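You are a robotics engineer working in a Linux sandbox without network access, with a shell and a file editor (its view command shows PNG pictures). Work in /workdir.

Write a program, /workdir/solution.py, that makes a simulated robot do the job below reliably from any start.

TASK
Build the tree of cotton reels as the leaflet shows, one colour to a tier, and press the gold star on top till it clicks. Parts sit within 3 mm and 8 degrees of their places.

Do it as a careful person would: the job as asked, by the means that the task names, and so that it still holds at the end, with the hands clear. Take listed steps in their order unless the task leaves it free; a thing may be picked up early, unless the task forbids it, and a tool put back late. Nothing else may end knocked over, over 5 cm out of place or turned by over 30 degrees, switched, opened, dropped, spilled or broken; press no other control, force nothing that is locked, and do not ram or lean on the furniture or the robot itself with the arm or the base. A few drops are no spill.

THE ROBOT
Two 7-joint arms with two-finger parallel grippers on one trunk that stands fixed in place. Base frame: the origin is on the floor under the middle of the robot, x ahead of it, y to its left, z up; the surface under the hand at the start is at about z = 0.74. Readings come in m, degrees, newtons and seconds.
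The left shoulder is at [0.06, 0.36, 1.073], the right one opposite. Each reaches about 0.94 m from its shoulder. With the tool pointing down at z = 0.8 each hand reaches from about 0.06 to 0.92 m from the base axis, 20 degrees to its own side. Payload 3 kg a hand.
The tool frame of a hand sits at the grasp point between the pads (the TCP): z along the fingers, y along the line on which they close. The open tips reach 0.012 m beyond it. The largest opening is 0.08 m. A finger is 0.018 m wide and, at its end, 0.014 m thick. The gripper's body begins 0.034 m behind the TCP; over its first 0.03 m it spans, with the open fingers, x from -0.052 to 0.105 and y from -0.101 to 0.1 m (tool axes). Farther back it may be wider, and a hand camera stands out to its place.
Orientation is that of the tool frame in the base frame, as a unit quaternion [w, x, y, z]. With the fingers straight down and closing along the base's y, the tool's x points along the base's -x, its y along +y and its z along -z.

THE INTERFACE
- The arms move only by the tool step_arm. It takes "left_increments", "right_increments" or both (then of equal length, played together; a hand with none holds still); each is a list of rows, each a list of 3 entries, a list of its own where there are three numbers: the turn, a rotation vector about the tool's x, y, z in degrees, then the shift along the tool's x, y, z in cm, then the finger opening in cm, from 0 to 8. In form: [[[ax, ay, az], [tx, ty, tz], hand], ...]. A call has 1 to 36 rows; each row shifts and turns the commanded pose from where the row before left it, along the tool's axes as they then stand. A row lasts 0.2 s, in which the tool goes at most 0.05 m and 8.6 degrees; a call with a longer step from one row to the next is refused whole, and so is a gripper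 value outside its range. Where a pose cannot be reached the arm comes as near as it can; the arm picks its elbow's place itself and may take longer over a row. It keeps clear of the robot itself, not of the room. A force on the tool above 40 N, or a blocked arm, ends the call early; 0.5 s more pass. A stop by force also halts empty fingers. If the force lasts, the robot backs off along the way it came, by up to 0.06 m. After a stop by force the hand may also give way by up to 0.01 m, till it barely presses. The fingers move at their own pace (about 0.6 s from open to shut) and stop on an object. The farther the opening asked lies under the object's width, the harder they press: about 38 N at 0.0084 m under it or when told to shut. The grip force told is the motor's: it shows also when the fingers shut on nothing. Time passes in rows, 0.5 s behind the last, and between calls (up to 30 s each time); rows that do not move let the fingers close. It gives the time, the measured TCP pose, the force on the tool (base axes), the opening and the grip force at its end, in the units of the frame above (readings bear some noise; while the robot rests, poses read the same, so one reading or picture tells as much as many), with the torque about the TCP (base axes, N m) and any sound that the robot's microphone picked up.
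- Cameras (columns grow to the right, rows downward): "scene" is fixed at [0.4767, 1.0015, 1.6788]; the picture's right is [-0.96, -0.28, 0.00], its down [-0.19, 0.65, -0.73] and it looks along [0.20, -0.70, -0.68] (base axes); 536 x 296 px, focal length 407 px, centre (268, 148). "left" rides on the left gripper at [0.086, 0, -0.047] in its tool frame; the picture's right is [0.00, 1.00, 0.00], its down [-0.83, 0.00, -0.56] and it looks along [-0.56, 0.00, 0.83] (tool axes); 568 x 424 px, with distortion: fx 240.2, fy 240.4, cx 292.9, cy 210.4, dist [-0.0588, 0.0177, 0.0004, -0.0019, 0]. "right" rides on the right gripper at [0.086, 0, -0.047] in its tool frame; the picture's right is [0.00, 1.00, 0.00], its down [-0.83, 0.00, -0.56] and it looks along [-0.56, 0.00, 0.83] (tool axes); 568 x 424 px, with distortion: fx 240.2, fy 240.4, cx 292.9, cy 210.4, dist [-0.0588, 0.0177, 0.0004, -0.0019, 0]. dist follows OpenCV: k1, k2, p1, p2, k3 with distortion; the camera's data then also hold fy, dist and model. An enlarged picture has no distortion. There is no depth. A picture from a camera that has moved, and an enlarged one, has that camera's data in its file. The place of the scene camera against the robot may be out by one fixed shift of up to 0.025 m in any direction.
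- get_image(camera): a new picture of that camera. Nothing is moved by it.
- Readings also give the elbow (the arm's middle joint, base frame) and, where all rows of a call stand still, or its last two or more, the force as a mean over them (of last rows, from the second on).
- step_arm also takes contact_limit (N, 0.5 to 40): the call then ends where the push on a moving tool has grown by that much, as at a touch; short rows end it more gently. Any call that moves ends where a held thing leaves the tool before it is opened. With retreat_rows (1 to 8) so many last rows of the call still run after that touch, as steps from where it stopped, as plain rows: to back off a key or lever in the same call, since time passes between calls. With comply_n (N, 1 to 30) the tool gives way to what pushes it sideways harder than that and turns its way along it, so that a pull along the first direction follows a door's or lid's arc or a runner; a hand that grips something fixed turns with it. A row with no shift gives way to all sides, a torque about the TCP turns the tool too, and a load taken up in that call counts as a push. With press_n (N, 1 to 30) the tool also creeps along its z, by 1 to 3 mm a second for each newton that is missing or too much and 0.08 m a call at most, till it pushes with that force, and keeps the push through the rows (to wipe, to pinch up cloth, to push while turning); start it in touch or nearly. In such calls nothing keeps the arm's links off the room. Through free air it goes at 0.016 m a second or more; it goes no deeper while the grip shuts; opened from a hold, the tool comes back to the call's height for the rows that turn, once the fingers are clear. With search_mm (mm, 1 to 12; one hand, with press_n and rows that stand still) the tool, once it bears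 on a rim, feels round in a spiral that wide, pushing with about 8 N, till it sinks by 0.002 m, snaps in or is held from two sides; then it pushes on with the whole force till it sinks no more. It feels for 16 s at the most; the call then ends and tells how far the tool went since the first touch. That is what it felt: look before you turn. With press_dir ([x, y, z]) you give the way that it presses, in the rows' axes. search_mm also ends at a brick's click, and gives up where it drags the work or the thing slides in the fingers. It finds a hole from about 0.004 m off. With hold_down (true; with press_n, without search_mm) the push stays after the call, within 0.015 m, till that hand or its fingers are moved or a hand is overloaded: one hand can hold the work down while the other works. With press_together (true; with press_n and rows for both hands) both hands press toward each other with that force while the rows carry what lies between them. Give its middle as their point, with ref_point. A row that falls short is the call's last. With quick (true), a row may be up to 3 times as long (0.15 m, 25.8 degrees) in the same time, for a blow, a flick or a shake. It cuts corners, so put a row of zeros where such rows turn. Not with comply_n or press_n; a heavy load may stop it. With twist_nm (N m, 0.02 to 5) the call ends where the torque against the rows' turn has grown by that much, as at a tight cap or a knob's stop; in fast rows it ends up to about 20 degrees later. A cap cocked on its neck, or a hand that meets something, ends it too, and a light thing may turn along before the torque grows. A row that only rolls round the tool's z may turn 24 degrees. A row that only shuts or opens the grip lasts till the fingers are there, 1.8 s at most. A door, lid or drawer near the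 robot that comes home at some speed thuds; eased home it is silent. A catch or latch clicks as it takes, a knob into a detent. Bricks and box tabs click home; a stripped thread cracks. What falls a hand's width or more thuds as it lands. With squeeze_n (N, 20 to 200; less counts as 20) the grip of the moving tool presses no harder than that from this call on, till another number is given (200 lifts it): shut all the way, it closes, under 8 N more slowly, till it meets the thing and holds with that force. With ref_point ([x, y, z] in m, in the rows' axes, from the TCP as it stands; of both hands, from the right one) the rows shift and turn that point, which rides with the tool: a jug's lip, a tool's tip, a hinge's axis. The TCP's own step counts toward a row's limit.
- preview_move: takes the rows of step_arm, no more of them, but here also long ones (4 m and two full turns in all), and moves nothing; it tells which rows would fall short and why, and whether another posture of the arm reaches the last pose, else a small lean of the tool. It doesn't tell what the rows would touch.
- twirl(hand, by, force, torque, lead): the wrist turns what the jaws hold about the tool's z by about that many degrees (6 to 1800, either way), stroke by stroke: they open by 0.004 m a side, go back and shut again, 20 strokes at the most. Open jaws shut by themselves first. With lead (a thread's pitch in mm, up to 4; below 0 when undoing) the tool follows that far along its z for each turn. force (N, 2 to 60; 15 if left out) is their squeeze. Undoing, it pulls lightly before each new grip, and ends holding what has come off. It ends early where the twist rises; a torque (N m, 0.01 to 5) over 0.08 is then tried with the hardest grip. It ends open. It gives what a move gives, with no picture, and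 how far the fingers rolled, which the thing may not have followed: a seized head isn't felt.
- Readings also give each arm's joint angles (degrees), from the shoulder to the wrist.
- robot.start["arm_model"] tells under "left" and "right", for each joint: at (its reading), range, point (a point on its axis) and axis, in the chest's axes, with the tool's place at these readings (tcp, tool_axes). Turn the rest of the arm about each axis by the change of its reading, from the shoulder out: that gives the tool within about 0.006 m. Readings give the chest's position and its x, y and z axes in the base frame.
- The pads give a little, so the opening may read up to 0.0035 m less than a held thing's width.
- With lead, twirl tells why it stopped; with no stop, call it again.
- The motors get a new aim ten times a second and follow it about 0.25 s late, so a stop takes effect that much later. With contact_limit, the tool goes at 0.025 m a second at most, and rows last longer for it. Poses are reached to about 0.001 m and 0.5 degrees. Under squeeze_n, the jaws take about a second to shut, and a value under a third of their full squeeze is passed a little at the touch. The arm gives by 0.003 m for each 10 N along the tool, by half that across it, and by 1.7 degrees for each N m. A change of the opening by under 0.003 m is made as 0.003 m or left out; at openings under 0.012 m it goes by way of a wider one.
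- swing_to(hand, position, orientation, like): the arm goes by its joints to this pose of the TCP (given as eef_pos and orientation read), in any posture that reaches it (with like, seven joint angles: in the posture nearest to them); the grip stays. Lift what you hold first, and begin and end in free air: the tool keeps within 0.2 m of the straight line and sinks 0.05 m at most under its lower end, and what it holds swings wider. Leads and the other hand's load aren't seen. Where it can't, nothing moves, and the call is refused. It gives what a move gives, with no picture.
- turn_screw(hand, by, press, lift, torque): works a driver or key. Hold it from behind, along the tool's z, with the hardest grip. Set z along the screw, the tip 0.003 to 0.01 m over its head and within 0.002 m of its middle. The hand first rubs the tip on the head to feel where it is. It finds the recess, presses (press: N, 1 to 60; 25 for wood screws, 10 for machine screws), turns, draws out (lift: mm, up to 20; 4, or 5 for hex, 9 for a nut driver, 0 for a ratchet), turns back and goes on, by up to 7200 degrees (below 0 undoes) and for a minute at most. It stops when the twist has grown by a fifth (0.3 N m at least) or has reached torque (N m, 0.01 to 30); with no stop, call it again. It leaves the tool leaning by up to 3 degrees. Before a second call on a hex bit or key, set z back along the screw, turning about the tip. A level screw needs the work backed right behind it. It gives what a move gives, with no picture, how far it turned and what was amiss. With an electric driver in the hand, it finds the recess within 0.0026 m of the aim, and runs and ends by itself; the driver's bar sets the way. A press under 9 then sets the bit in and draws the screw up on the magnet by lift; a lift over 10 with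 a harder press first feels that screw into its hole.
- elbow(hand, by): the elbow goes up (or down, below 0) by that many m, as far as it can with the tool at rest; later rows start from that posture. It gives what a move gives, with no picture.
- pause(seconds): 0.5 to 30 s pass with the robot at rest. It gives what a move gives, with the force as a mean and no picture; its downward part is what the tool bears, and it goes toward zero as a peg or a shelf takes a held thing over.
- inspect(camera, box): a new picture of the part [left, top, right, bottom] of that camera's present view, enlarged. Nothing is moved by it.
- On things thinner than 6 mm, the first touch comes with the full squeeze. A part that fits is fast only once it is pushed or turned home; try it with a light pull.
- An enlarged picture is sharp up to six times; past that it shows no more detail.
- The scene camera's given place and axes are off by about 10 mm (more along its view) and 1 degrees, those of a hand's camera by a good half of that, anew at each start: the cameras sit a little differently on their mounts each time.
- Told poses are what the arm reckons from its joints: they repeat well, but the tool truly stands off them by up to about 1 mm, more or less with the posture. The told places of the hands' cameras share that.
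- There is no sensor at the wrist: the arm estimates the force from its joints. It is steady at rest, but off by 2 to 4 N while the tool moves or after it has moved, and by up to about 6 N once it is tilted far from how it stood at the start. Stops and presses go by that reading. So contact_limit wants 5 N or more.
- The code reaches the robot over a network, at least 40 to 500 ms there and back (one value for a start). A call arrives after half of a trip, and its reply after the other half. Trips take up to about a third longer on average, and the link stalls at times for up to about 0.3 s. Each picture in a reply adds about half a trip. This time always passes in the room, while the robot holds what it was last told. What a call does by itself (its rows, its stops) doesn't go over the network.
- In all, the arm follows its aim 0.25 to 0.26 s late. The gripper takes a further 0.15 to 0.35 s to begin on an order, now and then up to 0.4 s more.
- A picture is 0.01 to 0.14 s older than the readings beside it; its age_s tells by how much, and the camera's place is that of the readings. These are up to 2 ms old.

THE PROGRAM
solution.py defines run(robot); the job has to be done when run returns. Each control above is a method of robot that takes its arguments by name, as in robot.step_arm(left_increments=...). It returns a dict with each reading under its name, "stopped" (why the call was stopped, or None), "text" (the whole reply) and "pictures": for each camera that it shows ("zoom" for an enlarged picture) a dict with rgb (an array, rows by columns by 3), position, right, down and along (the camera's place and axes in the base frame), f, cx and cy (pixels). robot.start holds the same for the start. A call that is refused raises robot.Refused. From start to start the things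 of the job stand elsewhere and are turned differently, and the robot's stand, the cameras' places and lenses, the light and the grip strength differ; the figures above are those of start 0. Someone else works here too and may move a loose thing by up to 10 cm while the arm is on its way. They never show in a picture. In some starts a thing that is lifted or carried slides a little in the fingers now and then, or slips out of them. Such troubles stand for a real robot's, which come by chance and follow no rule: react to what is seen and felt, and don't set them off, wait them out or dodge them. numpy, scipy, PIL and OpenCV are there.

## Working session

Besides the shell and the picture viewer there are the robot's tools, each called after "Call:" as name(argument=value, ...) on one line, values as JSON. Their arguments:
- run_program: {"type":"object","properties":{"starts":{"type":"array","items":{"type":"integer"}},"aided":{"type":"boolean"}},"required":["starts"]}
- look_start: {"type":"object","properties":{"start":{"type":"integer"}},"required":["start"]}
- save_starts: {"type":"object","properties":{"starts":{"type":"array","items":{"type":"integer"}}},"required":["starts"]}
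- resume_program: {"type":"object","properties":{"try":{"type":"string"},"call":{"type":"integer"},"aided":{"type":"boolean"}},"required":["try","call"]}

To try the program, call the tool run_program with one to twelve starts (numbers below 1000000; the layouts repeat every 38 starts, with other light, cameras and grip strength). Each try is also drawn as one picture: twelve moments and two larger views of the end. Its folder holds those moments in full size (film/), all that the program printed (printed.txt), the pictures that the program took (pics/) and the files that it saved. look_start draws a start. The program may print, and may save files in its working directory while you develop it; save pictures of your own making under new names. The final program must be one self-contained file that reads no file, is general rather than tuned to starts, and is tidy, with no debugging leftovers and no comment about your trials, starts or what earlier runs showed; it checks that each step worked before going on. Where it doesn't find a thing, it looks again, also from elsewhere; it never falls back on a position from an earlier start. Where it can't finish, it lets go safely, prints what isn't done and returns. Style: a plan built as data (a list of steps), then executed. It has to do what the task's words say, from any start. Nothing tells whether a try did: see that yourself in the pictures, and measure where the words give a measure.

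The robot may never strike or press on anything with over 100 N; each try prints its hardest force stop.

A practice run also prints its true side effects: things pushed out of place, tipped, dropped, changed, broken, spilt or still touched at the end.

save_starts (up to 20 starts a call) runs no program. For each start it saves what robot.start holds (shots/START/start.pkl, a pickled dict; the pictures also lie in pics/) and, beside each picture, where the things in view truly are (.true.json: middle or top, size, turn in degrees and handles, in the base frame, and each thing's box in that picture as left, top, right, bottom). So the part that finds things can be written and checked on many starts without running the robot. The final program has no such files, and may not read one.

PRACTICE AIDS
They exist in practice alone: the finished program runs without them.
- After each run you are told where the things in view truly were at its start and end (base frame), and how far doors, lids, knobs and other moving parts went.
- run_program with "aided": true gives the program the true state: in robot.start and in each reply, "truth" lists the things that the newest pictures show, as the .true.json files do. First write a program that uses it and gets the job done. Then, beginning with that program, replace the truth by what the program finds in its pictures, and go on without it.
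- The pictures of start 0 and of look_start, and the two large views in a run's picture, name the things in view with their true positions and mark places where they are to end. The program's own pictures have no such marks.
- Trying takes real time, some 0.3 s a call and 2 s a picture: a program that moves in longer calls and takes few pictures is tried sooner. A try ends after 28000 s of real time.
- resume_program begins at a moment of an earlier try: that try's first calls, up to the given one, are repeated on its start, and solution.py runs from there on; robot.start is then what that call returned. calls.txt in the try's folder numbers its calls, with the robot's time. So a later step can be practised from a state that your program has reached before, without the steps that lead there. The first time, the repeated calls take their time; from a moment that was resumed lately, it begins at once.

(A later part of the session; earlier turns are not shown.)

Call:
run_program(starts=[1,3,4,5,6,7,8,9,10,11,12,13])

```text
start 1: the program ran to its end; ended at 916 s after 653 calls; force stops 0; side effects: none; picture: runs/015_start1/film.png
truly, at the start (base frame, m): tree base middle [0.747, 0.12, 0.779], turned -90.0 degrees; green cotton reel middle [0.62, 0.392, 0.762], turned -39.0 degrees; green cotton reel middle [0.62, 0.334, 0.762], turned -20.0 degrees; green cotton reel middle [0.597, 0.2, 0.762], turned 36.0 degrees; green cotton reel middle [0.681, 0.398, 0.762], turned 58.0 degrees; green cotton reel middle [0.616, 0.268, 0.762], turned 77.0 degrees; green cotton reel middle [0.697, 0.286, 0.762], turned 141.0 degrees; green cotton reel middle [0.741, 0.381, 0.762], turned 162.0 degrees; large round tier middle [0.849, 0.316, 0.772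], turned -75.0 degrees; red cotton reel middle [0.626, -0.168, 0.762], turned -115.0 degrees; red cotton reel middle [0.589, -0.097, 0.762], turned -72.0 degrees; red cotton reel middle [0.602, 0.046, 0.762], turned -70.0 degrees; red cotton reel middle [0.69, -0.186, 0.762], turned -2.0 degrees; red cotton reel middle [0.743, -0.028, 0.762], turned 35.0 degrees; small round tier middle [0.865, -0.035, 0.772], turned -70.0 degrees; white cotton reel middle [0.738, -0.1, 0.762], turned 81.0 degrees
truly, at the end (base frame, m): tree base middle [0.744, 0.122, 0.779], turned -90.0 degrees; green cotton reel middle [0.668, 0.123, 0.784], turned -115.0 degrees; green cotton reel middle [0.696, 0.182, 0.784], turned 9.0 degrees; green cotton reel middle [0.812, 0.089, 0.784], turned 50.0 degrees; green cotton reel middle [0.696, 0.063, 0.784], turned 44.0 degrees; green cotton reel middle [0.76, 0.049, 0.784], turned 105.0 degrees; green cotton reel middle [0.812, 0.155, 0.784], turned 126.0 degrees; green cotton reel middle [0.761, 0.196, 0.784], turned 146.0 degrees; large round tier middle [0.744, 0.122, 0.839], turned -91.0 degrees; red cotton reel middle [0.726, 0.069, 0.837], turned -100.0 degrees; red cotton reel middle [0.727, 0.176, 0.837], turned -71.0 degrees; red cotton reel middle [0.788, 0.089, 0.837], turned -86.0 degrees; red cotton reel middle [0.687, 0.123, 0.837], turned -17.0 degrees; red cotton reel middle [0.789, 0.154, 0.837], turned 82.0 degrees; small round tier middle [0.744, 0.122, 0.891], turned -90.0 degrees; white cotton reel middle [0.761, 0.154, 0.889], turned 5.0 degrees
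[0.3s]
 sight() = St([0.7429 0.1219 0.9895] y0.4 t15.1)  [0.1s]
   #635 t895.8 l rows 17  -> [0.7422, 0.1219, 0.9898] F[-0.7, -1.2, -1.2] w0.0576 q[19, 28, 1, 96, -9, 43, 26] 
   #637 t0.0 inspect {'camera': 'left', 'box': [190, 148, 388, 418]}
 check_grip(left) = None scores [0.78, 0.77] held <star [ 0.0123 -0.0004  0.0446] y-179.8 l164.9> [0.2s]
   #639 t0.0 inspect {'camera': 'left', 'box': [193, 27, 390, 224]}
 follow_disc(<small tier [0.7428 0.121  0.86  ] y0.5 l0.1>) = True Fit([0.7428 0.121  0.8595] y0.5 l0.1 s0.83) [0.2s]
 take_aim(left <small tier [0.7428 0.121  0.86  ] y0.5 l0.1> -1) = St([0.7431 0.1214 0.9593] y0.5 t15.1)  [0.5s]
   #640 t900.2 l rows 5  -> [0.7422, 0.1216, 0.9897] F[-0.7, -1.2, -1.2] w0.0576 q[19, 28, 1, 96, -9, 43, 26] 
   #641 t901.3 l rows 3 {'contact_limit': 10.0} -> [0.7426, 0.1214, 0.9757] F[0.1, -1.5, -1.3] w0.0576 q[19, 29, 1, 96, -9, 41, 26] 
   #642 t902.1 l rows 1  -> [0.7435, 0.121, 0.9759] F[-0.2, -1.0, -2.0] w0.0576 q[19, 29, 1, 96, -9, 41, 26] 
   #643 t902.9 l rows 1  -> [0.7426, 0.121, 0.9755] F[-0.5, -1.2, -2.0] w0.0576 q[19, 29, 1, 96, -9, 41, 27] 
   #644 t903.7 l rows 1  -> [0.7436, 0.1223, 0.9756] F[-1.2, -0.6, -2.2] w0.0576 q[19, 29, 1, 96, -9, 41, 26] 
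   #645 t904.5 l rows 1  -> [0.7424, 0.1211, 0.9755] F[-1.1, -0.9, -1.7] w0.0576 q[19, 29, 1, 96, -9, 41, 27] 
   #646 t906.8 l rows 8 {'contact_limit': 7.0} -> [0.7431, 0.1207, 0.9591] F[-0.3, -1.1, -0.9] w0.0576 q[19, 31, 1, 96, -9, 39, 27] ['heard: snap', "stopped in row 8 (left hand): the force on the tool changed by as much as was asked; the commanded pose now lies on the row's line, as far along as th"]
   #647 t907.6 l rows 1  -> [0.7431, 0.1206, 0.9591] F[-0.6, -1.0, -1.0] w0.0576 q[19, 31, 1, 96, -9, 39, 27] 
   #648 t908.8 l rows 2  -> [0.7431, 0.1207, 0.959] F[-0.7, -1.1, -1.5] w0.0676 q[19, 31, 1, 96, -9, 39, 27] 
   #649 t909.6 l rows 1  -> [0.7431, 0.1208, 0.9901] F[0.4, 0.6, -1.9] w0.0676 q[19, 28, 1, 95, -9, 43, 26] 
   #651 t0.0 inspect {'camera': 'left', 'box': [187, 131, 396, 320]}
 look_at(left <star [0.7428 0.121  0.913 ] y0.4 l0.0>) = Fit([0.7423 0.1211 0.9129] y0.8 l0.0 s0.85)  [0.2s]
Done: put the star on the post of the small tier
Done: press the star till it clicks
   #652 t914.9 l rows 17  -> [0.4195, 0.4911, 1.0518] F[0.2, -1.9, -0.4] w0.0676 q[-4, -29, -15, 150, -8, 59, -13] 
   #653 t915.7 swing_to left [0.42, 0.4897, 1.053] q[-4.3, -29.0, -14.9, 149.5, -8.2, 59.0, -13.3] 
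Done: take the hands clear
calls 653 cpu 53.621339633

start 3: the program ran to its end; ended at 1244 s after 706 calls; force stops 0; side effects: none; picture: runs/015_start3/film.png
truly, at the start (base frame, m): tree base middle [0.747, 0.12, 0.779], turned -90.0 degrees; green cotton reel middle [0.595, 0.398, 0.762], turned -48.0 degrees; green cotton reel middle [0.619, 0.34, 0.762], turned 13.0 degrees; green cotton reel middle [0.609, 0.247, 0.762], turned 18.0 degrees; green cotton reel middle [0.669, 0.414, 0.762], turned 48.0 degrees; green cotton reel middle [0.72, 0.34, 0.762], turned 99.0 degrees; green cotton reel middle [0.717, 0.279, 0.762], turned 145.0 degrees; green cotton reel middle [0.726, 0.411, 0.762], turned 178.0 degrees; large round tier middle [0.854, 0.33, 0.772], turned -73.0 degrees; red cotton reel middle [0.596, -0.176, 0.762], turned -135.0 degrees; red cotton reel middle [0.738, -0.017, 0.762], turned -98.0 degrees; red cotton reel middle [0.596, 0.011, 0.762], turned -51.0 degrees; red cotton reel middle [0.662, -0.198, 0.762], turned 6.0 degrees; red cotton reel middle [0.657, -0.138, 0.762], turned 32.0 degrees; small round tier middle [0.865, -0.035, 0.772], turned -70.0 degrees; white cotton reel middle [0.672, -0.084, 0.762], turned 90.0 degrees
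truly, at the end (base frame, m): tree base middle [0.744, 0.121, 0.779], turned -90.0 degrees; green cotton reel middle [0.697, 0.181, 0.784], turned -61.0 degrees; green cotton reel middle [0.761, 0.195, 0.784], turned 13.0 degrees; green cotton reel middle [0.812, 0.088, 0.784], turned 15.0 degrees; green cotton reel middle [0.668, 0.122, 0.784], turned 19.0 degrees; green cotton reel middle [0.761, 0.047, 0.784], turned 98.0 degrees; green cotton reel middle [0.812, 0.154, 0.784], turned 85.0 degrees; green cotton reel middle [0.696, 0.062, 0.784], turned 164.0 degrees; large round tier middle [0.744, 0.121, 0.839], turned -91.0 degrees; red cotton reel middle [0.688, 0.122, 0.837], turned -92.0 degrees; red cotton reel middle [0.791, 0.154, 0.837], turned -100.0 degrees; red cotton reel middle [0.789, 0.088, 0.837], turned -83.0 degrees; red cotton reel middle [0.726, 0.068, 0.837], turned 20.0 degrees; red cotton reel middle [0.728, 0.175, 0.837], turned 107.0 degrees; small round tier middle [0.745, 0.121, 0.891], turned -94.0 degrees; white cotton reel middle [0.764, 0.151, 0.889], turned 27.0 degrees
3s]
 sight() = St([0.7443 0.1213 0.9878] y-0.6 t0.0)  [0.1s]
   #687 t1218.4 l rows 16  -> [0.7429, 0.121, 0.9872] F[-0.1, 0.4, -0.5] w0.0575 q[12, 36, 9, 79, -6, 65, 22] 
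   #689 t0.0 inspect {'camera': 'left', 'box': [198, 168, 389, 420]}
 check_grip(left) = None scores [0.77, 0.84] held <star [0.0001 0.0001 0.0441] y180.0 l179.8> [0.2s]
   #691 t0.0 inspect {'camera': 'left', 'box': [207, 90, 380, 252]}
 follow_disc(<small tier [0.7447 0.1217 0.8605] y-4.0 l0.6>) = True Fit([0.7447 0.1217 0.8601] y-4.0 l0.4 s0.89) [0.2s]
 take_aim(left <small tier [0.7447 0.1217 0.8605] y-4.0 l0.6> -1) = St([0.7448 0.1216 0.9575] y-0.5 t-0.1)  [0.6s]
   #692 t1224.1 l rows 5  -> [0.7439, 0.1203, 0.9872] F[-0.1, 0.8, -0.9] w0.0575 q[12, 36, 9, 78, -6, 66, 22] 
   #693 t1225.5 l rows 3 {'contact_limit': 10.0} -> [0.7438, 0.12, 0.9737] F[0.1, -0.9, -0.3] w0.0575 q[12, 37, 9, 79, -6, 64, 22] 
   #694 t1226.4 l rows 1  -> [0.7445, 0.1229, 0.9738] F[0.2, -0.9, -0.5] w0.0575 q[12, 37, 9, 79, -6, 64, 22] 
   #695 t1227.4 l rows 1  -> [0.7451, 0.1211, 0.9732] F[-0.4, -0.5, -0.7] w0.0575 q[12, 37, 9, 79, -6, 64, 22] 
   #696 t1228.5 l rows 1  -> [0.7451, 0.1211, 0.9733] F[-0.5, -0.5, -0.6] w0.0575 q[12, 37, 9, 79, -6, 64, 22] 
   #697 t1229.5 l rows 1  -> [0.7443, 0.1224, 0.9735] F[0.8, -0.7, 0.1] w0.0575 q[12, 37, 9, 79, -6, 64, 22] 
   #698 t1232.0 l rows 8 {'contact_limit': 7.0} -> [0.7444, 0.1216, 0.9578] F[0.1, 0.7, -0.6] w0.0575 q[12, 38, 9, 80, -6, 62, 22] ['heard: snap', "stopped in row 8 (left hand): the force on the tool changed by as much as was asked; the commanded pose now lies on the row's line, as far along as th"]
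   #699 t1233.0 l rows 1  -> [0.7445, 0.1216, 0.9578] F[-0.2, 0.8, -0.8] w0.0575 q[12, 38, 9, 80, -6, 62, 22] 
   #700 t1234.6 l rows 2  -> [0.7445, 0.1215, 0.9589] F[0.2, 0.2, -0.3] w0.0673 q[12, 38, 9, 80, -6, 62, 22] 
   #701 t1235.6 l rows 1  -> [0.7445, 0.122, 0.989] F[1.0, 0.1, -0.2] w0.0673 q[12, 36, 9, 78, -6, 66, 22] 
   #704 t0.0 inspect {'camera': 'left', 'box': [197, 162, 386, 327]}
 look_at(left <star [0.7447 0.1217 0.9137] y-0.4 l0.0>) = Fit([0.744  0.1219 0.9139] y-0.5 l0.0 s0.84)  [0.2s]
Done: put the star on the post of the small tier
Done: press the star till it clicks
   #705 t1242.9 l rows 17  -> [0.4193, 0.4902, 1.0533] F[0.4, 0.6, -1.1] w0.0673 q[-11, -28, -9, 149, -5, 59, -16] 
   #706 t1244.1 swing_to left [0.4204, 0.49, 1.0522] q[-10.6, -28.1, -8.8, 149.4, -4.8, 58.7, -16.0] 
Done: take the hands clear
calls 706 cpu 65.168672012

start 4: the program ran to its end; ended at 1013 s after 667 calls; force stops 0; side effects: none; picture: runs/015_start4/film.png
truly, at the start (base frame, m): tree base middle [0.747, 0.12, 0.779], turned -90.0 degrees; green cotton reel middle [0.612, 0.411, 0.762], turned -58.0 degrees; green cotton reel middle [0.616, 0.33, 0.762], turned -29.0 degrees; green cotton reel middle [0.587, 0.206, 0.762], turned 22.0 degrees; green cotton reel middle [0.672, 0.416, 0.762], turned 48.0 degrees; green cotton reel middle [0.714, 0.343, 0.762], turned 95.0 degrees; green cotton reel middle [0.715, 0.258, 0.762], turned 144.0 degrees; green cotton reel middle [0.737, 0.406, 0.762], turned 168.0 degrees; large round tier middle [0.839, 0.33, 0.772], turned -81.0 degrees; red cotton reel middle [0.604, -0.183, 0.762], turned -118.0 degrees; red cotton reel middle [0.617, -0.107, 0.762], turned -88.0 degrees; red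 cotton reel middle [0.611, -0.006, 0.762], turned -70.0 degrees; red cotton reel middle [0.671, -0.184, 0.762], turned -1.0 degrees; red cotton reel middle [0.676, -0.114, 0.762], turned 1.0 degrees; small round tier middle [0.881, -0.035, 0.772], turned -75.0 degrees; white cotton reel middle [0.751, -0.067, 0.762], turned 75.0 degrees
truly, at the end (base frame, m): tree base middle [0.743, 0.121, 0.779], turned -91.0 degrees; green cotton reel middle [0.668, 0.122, 0.784], turned -118.0 degrees; green cotton reel middle [0.761, 0.195, 0.784], turned -29.0 degrees; green cotton reel middle [0.811, 0.088, 0.784], turned 20.0 degrees; green cotton reel middle [0.695, 0.062, 0.784], turned 5.0 degrees; green cotton reel middle [0.759, 0.047, 0.784], turned 65.0 degrees; green cotton reel middle [0.812, 0.153, 0.784], turned -140.0 degrees; green cotton reel middle [0.696, 0.181, 0.784], turned 140.0 degrees; large round tier middle [0.743, 0.121, 0.839], turned -91.0 degrees; red cotton reel middle [0.607, 0.26, 0.762], turned -75.0 degrees; red cotton reel middle [0.598, -0.019, 0.762], turned -75.0 degrees; red cotton reel middle [0.788, 0.349, 0.762], turned -157.0 degrees; red cotton reel middle [0.677, 0.339, 0.762], turned -18.0 degrees; red cotton reel middle [0.737, 0.3, 0.762], turned 0.0 degrees; small round tier middle [0.881, -0.035, 0.772], turned -75.0 degrees; white cotton reel middle [0.751, -0.067, 0.762], turned 75.0 degrees
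 <red reel [0.607 0.261 0.74 ] y1 s0.86>
 has_gone <small tier [0.7189 0.1518 0.7397] y-54.4 l0.0> False 
 relay(Goal([0.7428 0.1216 0.8597] y-0.7 l0.0)) = Carry(inf None None None -> None)  [0.0s]
Trouble: neither hand can get at the small tier
   #654 t990.3 l rows 1  -> [0.7235, 0.1505, 0.8985] F[0.7, 1.8, -1.4] w0.0800 q[14, 52, 5, 62, -4, 86, 2] 
   #655 t991.3 l rows 2  -> [0.7235, 0.1506, 0.8985] F[0.7, 1.8, -1.3] w0.0800 q[14, 52, 5, 62, -4, 86, 2] 
   #656 t992.2 l rows 1  -> [0.7235, 0.1506, 0.8985] F[0.7, 1.7, -1.4] w0.0800 q[14, 52, 5, 62, -4, 86, 2] 
   #657 t994.1 l rows 6  -> [0.7345, 0.1239, 0.9651] F[0.0, 0.7, -1.5] w0.0800 q[16, 49, 6, 58, -4, 88, 2] 
   #659 t0.0 inspect {'camera': 'left', 'box': [145, 46, 439, 329]}
 follow_disc(<large tier [0.7426 0.1217 0.8067] y-0.9 l0.6>) = True Fit([0.7426 0.1217 0.8061] y-0.9 l0.4 s0.95) [0.1s]
 follow_disc(<base [0.7434 0.1214 0.7397] y-0.7 l0.0>) = True Fit([0.7434 0.1214 0.7393] y-0.7 l0.1 s0.98) [0.1s]
 follow_disc(<large tier [0.7426 0.1217 0.8067] y-0.9 l0.8>) = True Fit([0.7426 0.1217 0.806 ] y-0.9 l0.6 s0.94) [0.1s]
   #660 t997.5 l rows 6  -> [0.7236, 0.15, 0.8974] F[-0.8, 1.7, 0.8] w0.0800 q[14, 52, 5, 62, -4, 86, 2] 
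   #662 t0.0 inspect {'camera': 'left', 'box': [105, 0, 480, 367]}
 find_parts: <red reel [0.607 0.261 0.74 ] y-0 s0.82>
 has_gone <small tier [0.7189 0.1518 0.7397] y-54.4 l0.0> False 
 relay(Goal([0.7426 0.1217 0.8597] y-0.7 l0.0)) = Carry(inf None None None -> None)  [0.0s]
Trouble: neither hand can get at the small tier
Not done: put the small tier on the post of the large tier; line the small tier up with the base; put white reel 1 of 3 on the small tier; put white reel 2 of 3 on the small tier; put white reel 3 of 3 on the small tier; see that the small tier has all its reels; see that the small tier is still lined up; put the star on the post of the small tier; press the star till it clicks; take the hands clear
   #663 t1005.8 l rows 1  -> [0.7236, 0.15, 0.8976] F[-0.9, 1.7, 0.7] w0.0800 q[14, 52, 5, 62, -4, 86, 2] 
   #664 t1006.8 l rows 2  -> [0.7236, 0.15, 0.8976] F[-0.8, 1.8, 0.9] w0.0800 q[14, 52, 5, 62, -4, 86, 2] 
   #665 t1007.6 l rows 1  -> [0.7236, 0.15, 0.8976] F[-0.8, 1.8, 0.8] w0.0800 q[14, 52, 5, 62, -4, 86, 2] 
   #666 t1011.7 l rows 17  -> [0.42, 0.4913, 1.0535] F[0.3, 0.4, -0.8] w0.0800 q[-8, -29, -11, 150, -6, 59, -15] 
   #667 t1012.7 swing_to left [0.42, 0.4903, 1.0538] q[-2.9, -29.2, -16.3, 149.3, -9.0, 59.2, -12.4] 
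calls 667 cpu 106.281172036

start 5: the program ran to its end; ended at 936 s after 640 calls; force stops 0; side effects: none; picture: runs/015_start5/film.png
truly, at the start (base frame, m): tree base middle [0.747, 0.12, 0.779], turned -90.0 degrees; green cotton reel middle [0.585, 0.414, 0.762], turned -52.0 degrees; green cotton reel middle [0.585, 0.331, 0.762], turned -12.0 degrees; green cotton reel middle [0.587, 0.241, 0.762], turned 19.0 degrees; green cotton reel middle [0.646, 0.409, 0.762], turned 67.0 degrees; green cotton reel middle [0.678, 0.333, 0.762], turned 122.0 degrees; green cotton reel middle [0.683, 0.271, 0.762], turned 131.0 degrees; green cotton reel middle [0.707, 0.391, 0.762], turned -165.0 degrees; large round tier middle [0.866, 0.334, 0.772], turned -65.0 degrees; red cotton reel middle [0.625, -0.199, 0.762], turned -92.0 degrees; red cotton reel middle [0.593, -0.125, 0.762], turned -78.0 degrees; red cotton reel middle [0.609, 0.026, 0.762], turned -46.0 degrees; red cotton reel middle [0.687, -0.197, 0.762], turned 13.0 degrees; red cotton reel middle [0.741, -0.021, 0.762], turned 39.0 degrees; small round tier middle [0.865, -0.035, 0.772], turned -70.0 degrees; white cotton reel middle [0.729, -0.096, 0.762], turned 85.0 degrees
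truly, at the end (base frame, m): tree base middle [0.744, 0.121, 0.779], turned -90.0 degrees; green cotton reel middle [0.669, 0.122, 0.784], turned -95.0 degrees; green cotton reel middle [0.697, 0.181, 0.784], turned -11.0 degrees; green cotton reel middle [0.813, 0.088, 0.784], turned 21.0 degrees; green cotton reel middle [0.697, 0.062, 0.784], turned 51.0 degrees; green cotton reel middle [0.761, 0.047, 0.784], turned 92.0 degrees; green cotton reel middle [0.813, 0.153, 0.784], turned 85.0 degrees; green cotton reel middle [0.761, 0.195, 0.784], turned -178.0 degrees; large round tier middle [0.744, 0.121, 0.839], turned -90.0 degrees; red cotton reel middle [0.688, 0.121, 0.837], turned -109.0 degrees; red cotton reel middle [0.727, 0.174, 0.837], turned -79.0 degrees; red cotton reel middle [0.789, 0.088, 0.837], turned -90.0 degrees; red cotton reel middle [0.726, 0.068, 0.837], turned 57.0 degrees; red cotton reel middle [0.79, 0.153, 0.837], turned 39.0 degrees; small round tier middle [0.744, 0.121, 0.891], turned -90.0 degrees; white cotton reel middle [0.762, 0.153, 0.889], turned 25.0 degrees
 0.9863] F[0.2, 1.3, 0.4] w0.0578 q[52, 54, -25, 58, 8, 53, 34] 
   #623 t0.0 inspect {'camera': 'right', 'box': [189, 146, 388, 424]}
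 check_grip(right) = None scores [0.93, 0.91] held <star [0.0173 0.     0.0402] y-178.9 l157.9> [0.2s]
   #625 t0.0 inspect {'camera': 'right', 'box': [184, 1, 396, 222]}
 follow_disc(<small tier [0.7448 0.1213 0.8607] y0.5 l0.0>) = True Fit([0.7448 0.1213 0.8603] y0.5 l0.1 s0.84) [0.2s]
 take_aim(right <small tier [0.7448 0.1213 0.8607] y0.5 l0.0> -1) = St([0.7456 0.1213 0.9574] y0.7 t22.1)  [0.6s]
   #626 t917.1 r rows 5  -> [0.7462, 0.1214, 0.9876] F[0.4, 0.9, 0.2] w0.0578 q[51, 55, -25, 56, 8, 54, 35] 
   #627 t918.3 r rows 3 {'contact_limit': 10.0} -> [0.7464, 0.1213, 0.9733] F[1.0, 1.0, 0.1] w0.0578 q[51, 56, -25, 57, 8, 52, 35] 
   #628 t919.1 r rows 1  -> [0.745, 0.1221, 0.9738] F[1.2, 0.9, -0.2] w0.0578 q[51, 55, -25, 58, 8, 52, 35] 
   #629 t920.0 r rows 1  -> [0.7453, 0.121, 0.9736] F[0.6, 0.9, -0.3] w0.0578 q[51, 55, -25, 58, 8, 52, 35] 
   #630 t920.8 r rows 1  -> [0.7463, 0.1212, 0.9731] F[0.3, 1.0, -0.1] w0.0578 q[51, 56, -24, 57, 8, 52, 35] 
   #631 t921.6 r rows 1  -> [0.7454, 0.1209, 0.9739] F[1.1, 0.9, -0.5] w0.0578 q[51, 55, -25, 58, 8, 52, 35] 
   #632 t924.0 r rows 8 {'contact_limit': 7.0} -> [0.7455, 0.1218, 0.9576] F[1.2, 1.2, -0.7] w0.0578 q[51, 56, -24, 58, 8, 51, 35] ['heard: snap', "stopped in row 8 (right hand): the force on the tool changed by as much as was asked; the commanded pose now lies on the row's line, as far along as t"]
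   #633 t924.9 r rows 1  -> [0.7457, 0.1218, 0.9578] F[1.2, 1.2, -0.9] w0.0578 q[51, 56, -24, 58, 8, 51, 35] 
   #634 t926.1 r rows 2  -> [0.7457, 0.1218, 0.9579] F[1.2, 1.4, 0.1] w0.0676 q[51, 56, -24, 58, 8, 51, 35] 
   #635 t927.0 r rows 1  -> [0.7456, 0.1211, 0.9924] F[1.9, 0.8, 0.8] w0.0676 q[51, 54, -24, 56, 7, 54, 35] 
   #637 t0.0 inspect {'camera': 'right', 'box': [183, 117, 397, 312]}
 look_at(right <star [0.7448 0.1213 0.9139] y-0.2 l0.0>) = Fit([0.7439 0.1214 0.9139] y0.4 l0.0 s0.86)  [0.2s]
Done: put the star on the post of the small tier
Done: press the star till it clicks
   #638 t933.5 r rows 22  -> [0.4168, -0.4886, 1.0547] F[1.0, 2.1, -1.1] w0.0676 q[29, -40, -44, 148, -30, 66, 5] 
   #639 t934.8 r rows 3  -> [0.4171, -0.4883, 1.0547] F[1.0, 2.1, -1.1] w0.0676 q[29, -40, -44, 148, -30, 66, 5] 
   #640 t936.1 swing_to right [0.4167, -0.4882, 1.0547] q[10.3, -32.8, -28.4, 149.5, -17.1, 61.0, -5.3] 
Done: take the hands clear
calls 640 cpu 53.986451077

start 6: the program ran to its end; ended at 1345 s after 748 calls; force stops 0; side effects: none; picture: runs/015_start6/film.png
truly, at the start (base frame, m): tree base middle [0.747, 0.12, 0.779], turned -90.0 degrees; green cotton reel middle [0.594, 0.413, 0.762], turned -64.0 degrees; green cotton reel middle [0.586, 0.339, 0.762], turned -9.0 degrees; green cotton reel middle [0.59, 0.176, 0.762], turned 8.0 degrees; green cotton reel middle [0.661, 0.405, 0.762], turned 51.0 degrees; green cotton reel middle [0.666, 0.326, 0.762], turned 81.0 degrees; green cotton reel middle [0.61, 0.267, 0.762], turned 136.0 degrees; green cotton reel middle [0.738, 0.4, 0.762], turned -169.0 degrees; large round tier middle [0.843, 0.311, 0.772], turned -80.0 degrees; red cotton reel middle [0.6, -0.191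, 0.762], turned -129.0 degrees; red cotton reel middle [0.616, -0.103, 0.762], turned -101.0 degrees; red cotton reel middle [0.594, -0.029, 0.762], turned -34.0 degrees; red cotton reel middle [0.676, -0.174, 0.762], turned -6.0 degrees; red cotton reel middle [0.684, -0.099, 0.762], turned 43.0 degrees; small round tier middle [0.865, -0.035, 0.772], turned -70.0 degrees; white cotton reel middle [0.756, -0.037, 0.762], turned 106.0 degrees
truly, at the end (base frame, m): tree base middle [0.746, 0.121, 0.779], turned -91.0 degrees; green cotton reel middle [0.67, 0.122, 0.784], turned -94.0 degrees; green cotton reel middle [0.699, 0.181, 0.784], turned -56.0 degrees; green cotton reel middle [0.814, 0.154, 0.784], turned 6.0 degrees; green cotton reel middle [0.697, 0.063, 0.784], turned 37.0 degrees; green cotton reel middle [0.762, 0.047, 0.784], turned 52.0 degrees; green cotton reel middle [0.813, 0.088, 0.784], turned 135.0 degrees; green cotton reel middle [0.764, 0.195, 0.784], turned 177.0 degrees; large round tier middle [0.746, 0.121, 0.839], turned -91.0 degrees; red cotton reel middle [0.689, 0.122, 0.837], turned -84.0 degrees; red cotton reel middle [0.729, 0.175, 0.837], turned -103.0 degrees; red cotton reel middle [0.791, 0.153, 0.837], turned -19.0 degrees; red cotton reel middle [0.727, 0.069, 0.837], turned 9.0 degrees; red cotton reel middle [0.79, 0.088, 0.837], turned 42.0 degrees; small round tier middle [0.745, 0.122, 0.891], turned -92.0 degrees; white cotton reel middle [0.762, 0.09, 0.889], turned 109.0 degrees
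.9 l rows 2  -> [0.7233, 0.1648, 1.1323] F[1.2, -0.2, -0.1] w0.0289 q[17, 37, 5, 54, -13, 100, -44] 
   #731 t1314.9 l rows 1  -> [0.7233, 0.1648, 1.1323] F[1.2, -0.2, -0.2] w0.0289 q[17, 37, 5, 54, -13, 100, -44] 
   #732 t1318.1 l rows 11  -> [0.7376, 0.1241, 1.0186] F[0.8, -0.3, 2.3] w0.0289 q[18, 50, 2, 48, -2, 97, 0] 
   #734 t0.0 inspect {'camera': 'left', 'box': [146, 48, 440, 330]}
 follow_disc(<small tier [0.7462 0.1217 0.8603] y-2.6 l8.2>) = False Fit([0.7473 0.1201 0.8602] y-1.3 l8.2 s0.29) [0.1s]
   #735 t1322.3 l rows 6  -> [0.7178, 0.1306, 1.0755] F[-0.5, -0.4, 0.4] w0.0289 q[18, 43, 2, 51, -2, 101, 0] 
   #737 t0.0 inspect {'camera': 'left', 'box': [71, 0, 516, 374]}
 follow_disc(<small tier [0.7468 0.12   0.8603] y-2.2 l11.5>) = True Fit([0.7468 0.12   0.8603] y-2.2 l8.2 s0.41) [0.1s]
 follow_disc(<base [0.7474 0.1218 0.7403] y-0.3 l0.0>) = True Fit([0.7474 0.1218 0.7401] y-0.3 l0.0 s0.95) [0.1s]
 follow_disc(<large tier [0.7465 0.1221 0.8073] y-0.9 l0.1>) = True Fit([0.7465 0.1221 0.8074] y-0.9 l0.1 s0.74) [0.1s]
 follow_disc(<small tier [0.7465 0.1221 0.8603] y-0.2 l11.5>) = False Fit([0.7483 0.1178 0.8603] y-1.8 l11.5 s0.19) [0.1s]
   #738 t1327.6 l rows 11  -> [0.7213, 0.1097, 1.0758] F[1.2, 0.9, -0.7] w0.0289 q[18, 40, -1, 57, 11, 94, 43] 
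   #740 t0.0 inspect {'camera': 'left', 'box': [71, 0, 516, 373]}
 follow_disc(<small tier [0.7465 0.1221 0.8603] y-0.2 l11.5>) = False Fit([0.7493 0.12   0.8603] y-2.4 l11.5 s0.12) [0.1s]
   #741 t1334.0 l rows 17  -> [0.7235, 0.1652, 1.1324] F[0.0, -1.7, -0.2] w0.0289 q[17, 37, 5, 55, -14, 99, -44] 
   #743 t0.0 inspect {'camera': 'left', 'box': [107, 0, 478, 353]}
 follow_disc(<small tier [0.745  0.1221 0.8603] y-2.6 l11.5>) = False Fit([0.744  0.125  0.8602] y0.5 l11.5 s0.16) [0.1s]
Trouble: the tree cannot be made out
Not done: put the star on the post of the small tier; press the star till it clicks; take the hands clear
   #744 t1337.0 l rows 1  -> [0.7235, 0.1651, 1.1322] F[0.1, -1.6, -0.1] w0.0289 q[17, 37, 5, 55, -14, 99, -44] 
   #745 t1338.6 l rows 2  -> [0.724, 0.1651, 1.1326] F[0.5, -0.9, 1.1] w0.0389 q[17, 37, 5, 54, -14, 100, -44] 
   #746 t1339.7 l rows 1  -> [0.724, 0.1652, 1.1326] F[0.5, -0.9, 1.0] w0.0389 q[17, 37, 5, 54, -14, 100, -44] 
   #747 t1343.7 l rows 16  -> [0.4196, 0.4895, 1.0527] F[1.0, -0.8, 0.6] w0.0389 q[-6, -29, -13, 150, -7, 59, -14] 
   #748 t1344.9 swing_to left [0.4197, 0.4895, 1.0528] q[-2.8, -29.3, -16.3, 149.6, -8.9, 59.0, -12.7] 
calls 748 cpu 94.287392708

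start 7: the program ran to its end; ended at 961 s after 660 calls; force stops 0; side effects: none; picture: runs/015_start7/film.png
truly, at the start (base frame, m): tree base middle [0.747, 0.12, 0.779], turned -90.0 degrees; green cotton reel middle [0.614, 0.39, 0.762], turned -59.0 degrees; green cotton reel middle [0.602, 0.331, 0.762], turned -13.0 degrees; green cotton reel middle [0.59, 0.216, 0.762], turned 10.0 degrees; green cotton reel middle [0.681, 0.398, 0.762], turned 58.0 degrees; green cotton reel middle [0.715, 0.337, 0.762], turned 125.0 degrees; green cotton reel middle [0.675, 0.254, 0.762], turned 106.0 degrees; green cotton reel middle [0.744, 0.42, 0.762], turned 163.0 degrees; large round tier middle [0.866, 0.32, 0.772], turned -73.0 degrees; red cotton reel middle [0.596, -0.181, 0.762], turned -144.0 degrees; red cotton reel middle [0.595, -0.112, 0.762], turned -47.0 degrees; red cotton reel middle [0.606, 0.086, 0.762], turned -7.0 degrees; red cotton reel middle [0.596, -0.037, 0.762], turned -2.0 degrees; red cotton reel middle [0.671, -0.117, 0.762], turned 32.0 degrees; small round tier middle [0.857, -0.036, 0.772], turned -70.0 degrees; white cotton reel middle [0.73, -0.064, 0.762], turned 94.0 degrees
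truly, at the end (base frame, m): tree base middle [0.743, 0.122, 0.779], turned -90.0 degrees; green cotton reel middle [0.695, 0.062, 0.784], turned -75.0 degrees; green cotton reel middle [0.759, 0.196, 0.784], turned -44.0 degrees; green cotton reel middle [0.811, 0.09, 0.784], turned 11.0 degrees; green cotton reel middle [0.695, 0.181, 0.784], turned 43.0 degrees; green cotton reel middle [0.76, 0.048, 0.784], turned 140.0 degrees; green cotton reel middle [0.811, 0.155, 0.784], turned 106.0 degrees; green cotton reel middle [0.667, 0.122, 0.784], turned -151.0 degrees; large round tier middle [0.743, 0.122, 0.839], turned -89.0 degrees; red cotton reel middle [0.668, -0.11, 0.762], turned -98.0 degrees; red cotton reel middle [0.699, 0.35, 0.762], turned 1.0 degrees; red cotton reel middle [0.77, 0.37, 0.762], turned -80.0 degrees; red cotton reel middle [0.589, 0.12, 0.762], turned -1.0 degrees; red cotton reel middle [0.609, 0.259, 0.762], turned 105.0 degrees; small round tier middle [0.857, -0.036, 0.772], turned -70.0 degrees; white cotton reel middle [0.73, -0.064, 0.762], turned 94.0 degrees
 has_gone <small tier [0.7216 0.161  0.7393] y-53.1 l0.0> False 
 relay(Goal([0.742  0.1225 0.8593] y0.7 l0.0)) = Carry(inf None None None -> None)  [0.0s]
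Trouble: neither hand can get at the small tier
   #647 t938.9 l rows 1  -> [0.7257, 0.1589, 0.8986] F[-0.8, 0.1, 2.6] w0.0799 q[14, 52, 4, 62, -3, 86, 1] 
   #648 t939.9 l rows 2  -> [0.7257, 0.1589, 0.8986] F[-0.8, 0.2, 2.6] w0.0799 q[14, 52, 4, 62, -3, 86, 1] 
   #649 t940.7 l rows 1  -> [0.7257, 0.1589, 0.8986] F[-0.7, 0.1, 2.7] w0.0799 q[14, 52, 4, 62, -3, 86, 1] 
   #650 t942.5 l rows 6  -> [0.7325, 0.1247, 0.9655] F[0.2, 1.0, 0.6] w0.0799 q[16, 48, 5, 59, -4, 88, 1] 
   #652 t0.0 inspect {'camera': 'left', 'box': [147, 48, 440, 330]}
 follow_disc(<large tier [0.7419 0.1228 0.8063] y1.5 l0.0>) = True Fit([0.7419 0.1228 0.8062] y1.5 l0.0 s0.93) [0.1s]
 follow_disc(<base [0.7426 0.1229 0.7393] y0.7 l0.0>) = True Fit([0.7426 0.1229 0.7391] y0.7 l0.0 s0.99) [0.1s]
 follow_disc(<large tier [0.7419 0.1228 0.8063] y1.4 l0.0>) = True Fit([0.7419 0.1228 0.8062] y1.4 l0.1 s0.93) [0.1s]
   #653 t945.8 l rows 6  -> [0.7263, 0.1589, 0.8981] F[-2.0, -0.5, 2.0] w0.0799 q[14, 52, 4, 62, -3, 86, 1] 
   #655 t0.0 inspect {'camera': 'left', 'box': [107, 0, 480, 366]}
 find_parts: <red reel [0.608 0.26  0.739] y-1 s0.83> <red reel [0.589 0.119 0.739] y0 s0.80>
 has_gone <small tier [0.7216 0.161  0.7393] y-53.1 l0.0> False 
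 relay(Goal([0.7419 0.1228 0.8593] y0.7 l0.0)) = Carry(inf None None None -> None)  [0.0s]
Trouble: neither hand can get at the small tier
Not done: put the small tier on the post of the large tier; line the small tier up with the base; put white reel 1 of 3 on the small tier; put white reel 2 of 3 on the small tier; put white reel 3 of 3 on the small tier; see that the small tier has all its reels; see that the small tier is still lined up; put the star on the post of the small tier; press the star till it clicks; take the hands clear
   #656 t954.5 l rows 1  -> [0.7263, 0.1587, 0.8983] F[-2.1, -0.5, 2.0] w0.0799 q[14, 52, 4, 62, -3, 86, 1] 
   #657 t955.4 l rows 2  -> [0.7263, 0.1587, 0.8983] F[-2.0, -0.6, 1.9] w0.0799 q[14, 52, 4, 62, -3, 86, 1] 
   #658 t956.2 l rows 1  -> [0.7263, 0.1587, 0.8983] F[-2.0, -0.7, 1.9] w0.0799 q[14, 52, 4, 62, -3, 86, 1] 
   #659 t960.0 l rows 16  -> [0.4195, 0.4905, 1.0519] F[0.4, 0.3, 0.8] w0.0799 q[-8, -28, -11, 150, -6, 59, -15] 
   #660 t960.9 swing_to left [0.4199, 0.4899, 1.0529] q[-3.3, -29.1, -15.7, 149.4, -8.8, 59.1, -12.5] 
calls 660 cpu 120.218561889

start 8: the program ran to its end; ended at 880 s after 611 calls; force stops 0; side effects: none; picture: runs/015_start8/film.png
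truly, at the start (base frame, m): tree base middle [0.747, 0.12, 0.779], turned -90.0 degrees; green cotton reel middle [0.605, 0.394, 0.762], turned -41.0 degrees; green cotton reel middle [0.596, 0.33, 0.762], turned -19.0 degrees; green cotton reel middle [0.604, 0.215, 0.762], turned 33.0 degrees; green cotton reel middle [0.674, 0.406, 0.762], turned 58.0 degrees; green cotton reel middle [0.698, 0.344, 0.762], turned 78.0 degrees; green cotton reel middle [0.694, 0.259, 0.762], turned 129.0 degrees; green cotton reel middle [0.732, 0.407, 0.762], turned 176.0 degrees; large round tier middle [0.846, 0.329, 0.772], turned -74.0 degrees; red cotton reel middle [0.612, -0.163, 0.762], turned -153.0 degrees; red cotton reel middle [0.596, -0.107, 0.762], turned -96.0 degrees; red cotton reel middle [0.595, -0.043, 0.762], turned -46.0 degrees; red cotton reel middle [0.673, -0.166, 0.762], turned 3.0 degrees; red cotton reel middle [0.764, -0.039, 0.762], turned 17.0 degrees; small round tier middle [0.88, -0.038, 0.772], turned -75.0 degrees; white cotton reel middle [0.71, -0.093, 0.762], turned 100.0 degrees
truly, at the end (base frame, m): tree base middle [0.743, 0.122, 0.779], turned -90.0 degrees; green cotton reel middle [0.695, 0.182, 0.784], turned -55.0 degrees; green cotton reel middle [0.76, 0.196, 0.784], turned -63.0 degrees; green cotton reel middle [0.812, 0.09, 0.784], turned 35.0 degrees; green cotton reel middle [0.696, 0.063, 0.784], turned 43.0 degrees; green cotton reel middle [0.761, 0.049, 0.784], turned 5.0 degrees; green cotton reel middle [0.811, 0.156, 0.784], turned 130.0 degrees; green cotton reel middle [0.668, 0.122, 0.784], turned 102.0 degrees; large round tier middle [0.743, 0.122, 0.839], turned -90.0 degrees; red cotton reel middle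 [0.687, 0.122, 0.837], turned -106.0 degrees; red cotton reel middle [0.726, 0.176, 0.837], turned -96.0 degrees; red cotton reel middle [0.788, 0.09, 0.837], turned -128.0 degrees; red cotton reel middle [0.726, 0.069, 0.837], turned 18.0 degrees; red cotton reel middle [0.788, 0.155, 0.837], turned -13.0 degrees; small round tier middle [0.743, 0.122, 0.891], turned -91.0 degrees; white cotton reel middle [0.762, 0.154, 0.889], turned 41.0 degrees
8136, -0.176, 0.7863] F[-0.1, 1.3, -1.8] w0.0750 q[24, 56, -11, 84, 9, 19, 8] 
   #594 t856.3 r rows 2  -> [0.8136, -0.1759, 0.7861] F[0.0, 1.3, -1.9] w0.0575 q[24, 56, -11, 84, 9, 19, 8] 
   #596 t0.0 inspect {'camera': 'right', 'box': [164, 177, 416, 419]}
 look_at(right <star [ 0.8134 -0.1759  0.7406] y2.7 l0.0>) = Fit([ 0.8126 -0.1755  0.7406] y2.6 l0.0 s0.95)  [0.1s]
 pick() = None <star [0.018  0.0006 0.0419] y179.9 l158.0> [0.3s]
 sight() = St([0.7439 0.1219 0.9884] y0.2 t22.0)  [0.1s]
   #597 t862.0 r rows 19  -> [0.7437, 0.1215, 0.9886] F[-0.1, 2.3, -1.4] w0.0575 q[47, 53, -17, 58, 0, 53, 38] 
   #599 t0.0 inspect {'camera': 'right', 'box': [193, 145, 390, 420]}
 check_grip(right) = None scores [0.93, 0.94] held <star [0.0179 0.0005 0.0417] y179.4 l157.9> [0.2s]
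   #601 t0.0 inspect {'camera': 'right', 'box': [186, 0, 398, 215]}
 follow_disc(<small tier [0.7425 0.1227 0.8599] y-0.7 l0.1>) = True Fit([0.7425 0.1227 0.8588] y-0.7 l0.1 s0.91) [0.2s]
 take_aim(right <small tier [0.7425 0.1227 0.8599] y-0.7 l0.1> -1) = St([0.7433 0.1222 0.9582] y-0.2 t22.1)  [0.6s]
   #602 t866.2 r rows 5  -> [0.7436, 0.1215, 0.9885] F[0.0, 2.3, -1.4] w0.0575 q[47, 53, -17, 57, 0, 53, 39] 
   #603 t867.4 r rows 3 {'contact_limit': 10.0} -> [0.7432, 0.122, 0.9746] F[-1.3, 0.3, -1.2] w0.0575 q[47, 54, -17, 58, 0, 52, 40] 
   #604 t869.8 r rows 8 {'contact_limit': 7.0} -> [0.7434, 0.1223, 0.9579] F[-0.8, 0.9, -2.4] w0.0575 q[47, 55, -17, 59, 0, 50, 40] ['heard: snap', "stopped in row 8 (right hand): the force on the tool changed by as much as was asked; the commanded pose now lies on the row's line, as far along as t"]
   #605 t870.6 r rows 1  -> [0.7434, 0.1223, 0.958] F[-0.9, 0.7, -3.0] w0.0575 q[47, 55, -17, 59, 0, 50, 40] 
   #606 t871.9 r rows 2  -> [0.7432, 0.1216, 0.9587] F[-0.8, 0.9, -1.8] w0.0673 q[47, 54, -17, 59, 0, 50, 40] 
   #607 t872.9 r rows 1  -> [0.7432, 0.1219, 0.9918] F[-0.8, 1.4, -1.0] w0.0673 q[47, 53, -17, 57, 0, 54, 39] 
   #609 t0.0 inspect {'camera': 'right', 'box': [185, 118, 399, 312]}
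 look_at(right <star [0.7425 0.1227 0.9129] y0.2 l0.0>) = Fit([0.7418 0.1224 0.9128] y-0.1 l0.0 s0.85)  [0.1s]
Done: put the star on the post of the small tier
Done: press the star till it clicks
   #610 t879.1 r rows 22  -> [0.419, -0.4905, 1.0535] F[0.0, 1.5, -0.6] w0.0673 q[21, -36, -38, 149, -24, 63, 0] 
   #611 t880.3 swing_to right [0.4196, -0.4899, 1.0527] q[5.2, -30.6, -23.8, 149.4, -13.7, 59.7, -8.7] 
Done: take the hands clear
calls 611 cpu 55.78319299

start 9: the program ran to its end; ended at 1071 s after 633 calls; force stops 0; side effects: none; picture: runs/015_start9/film.png
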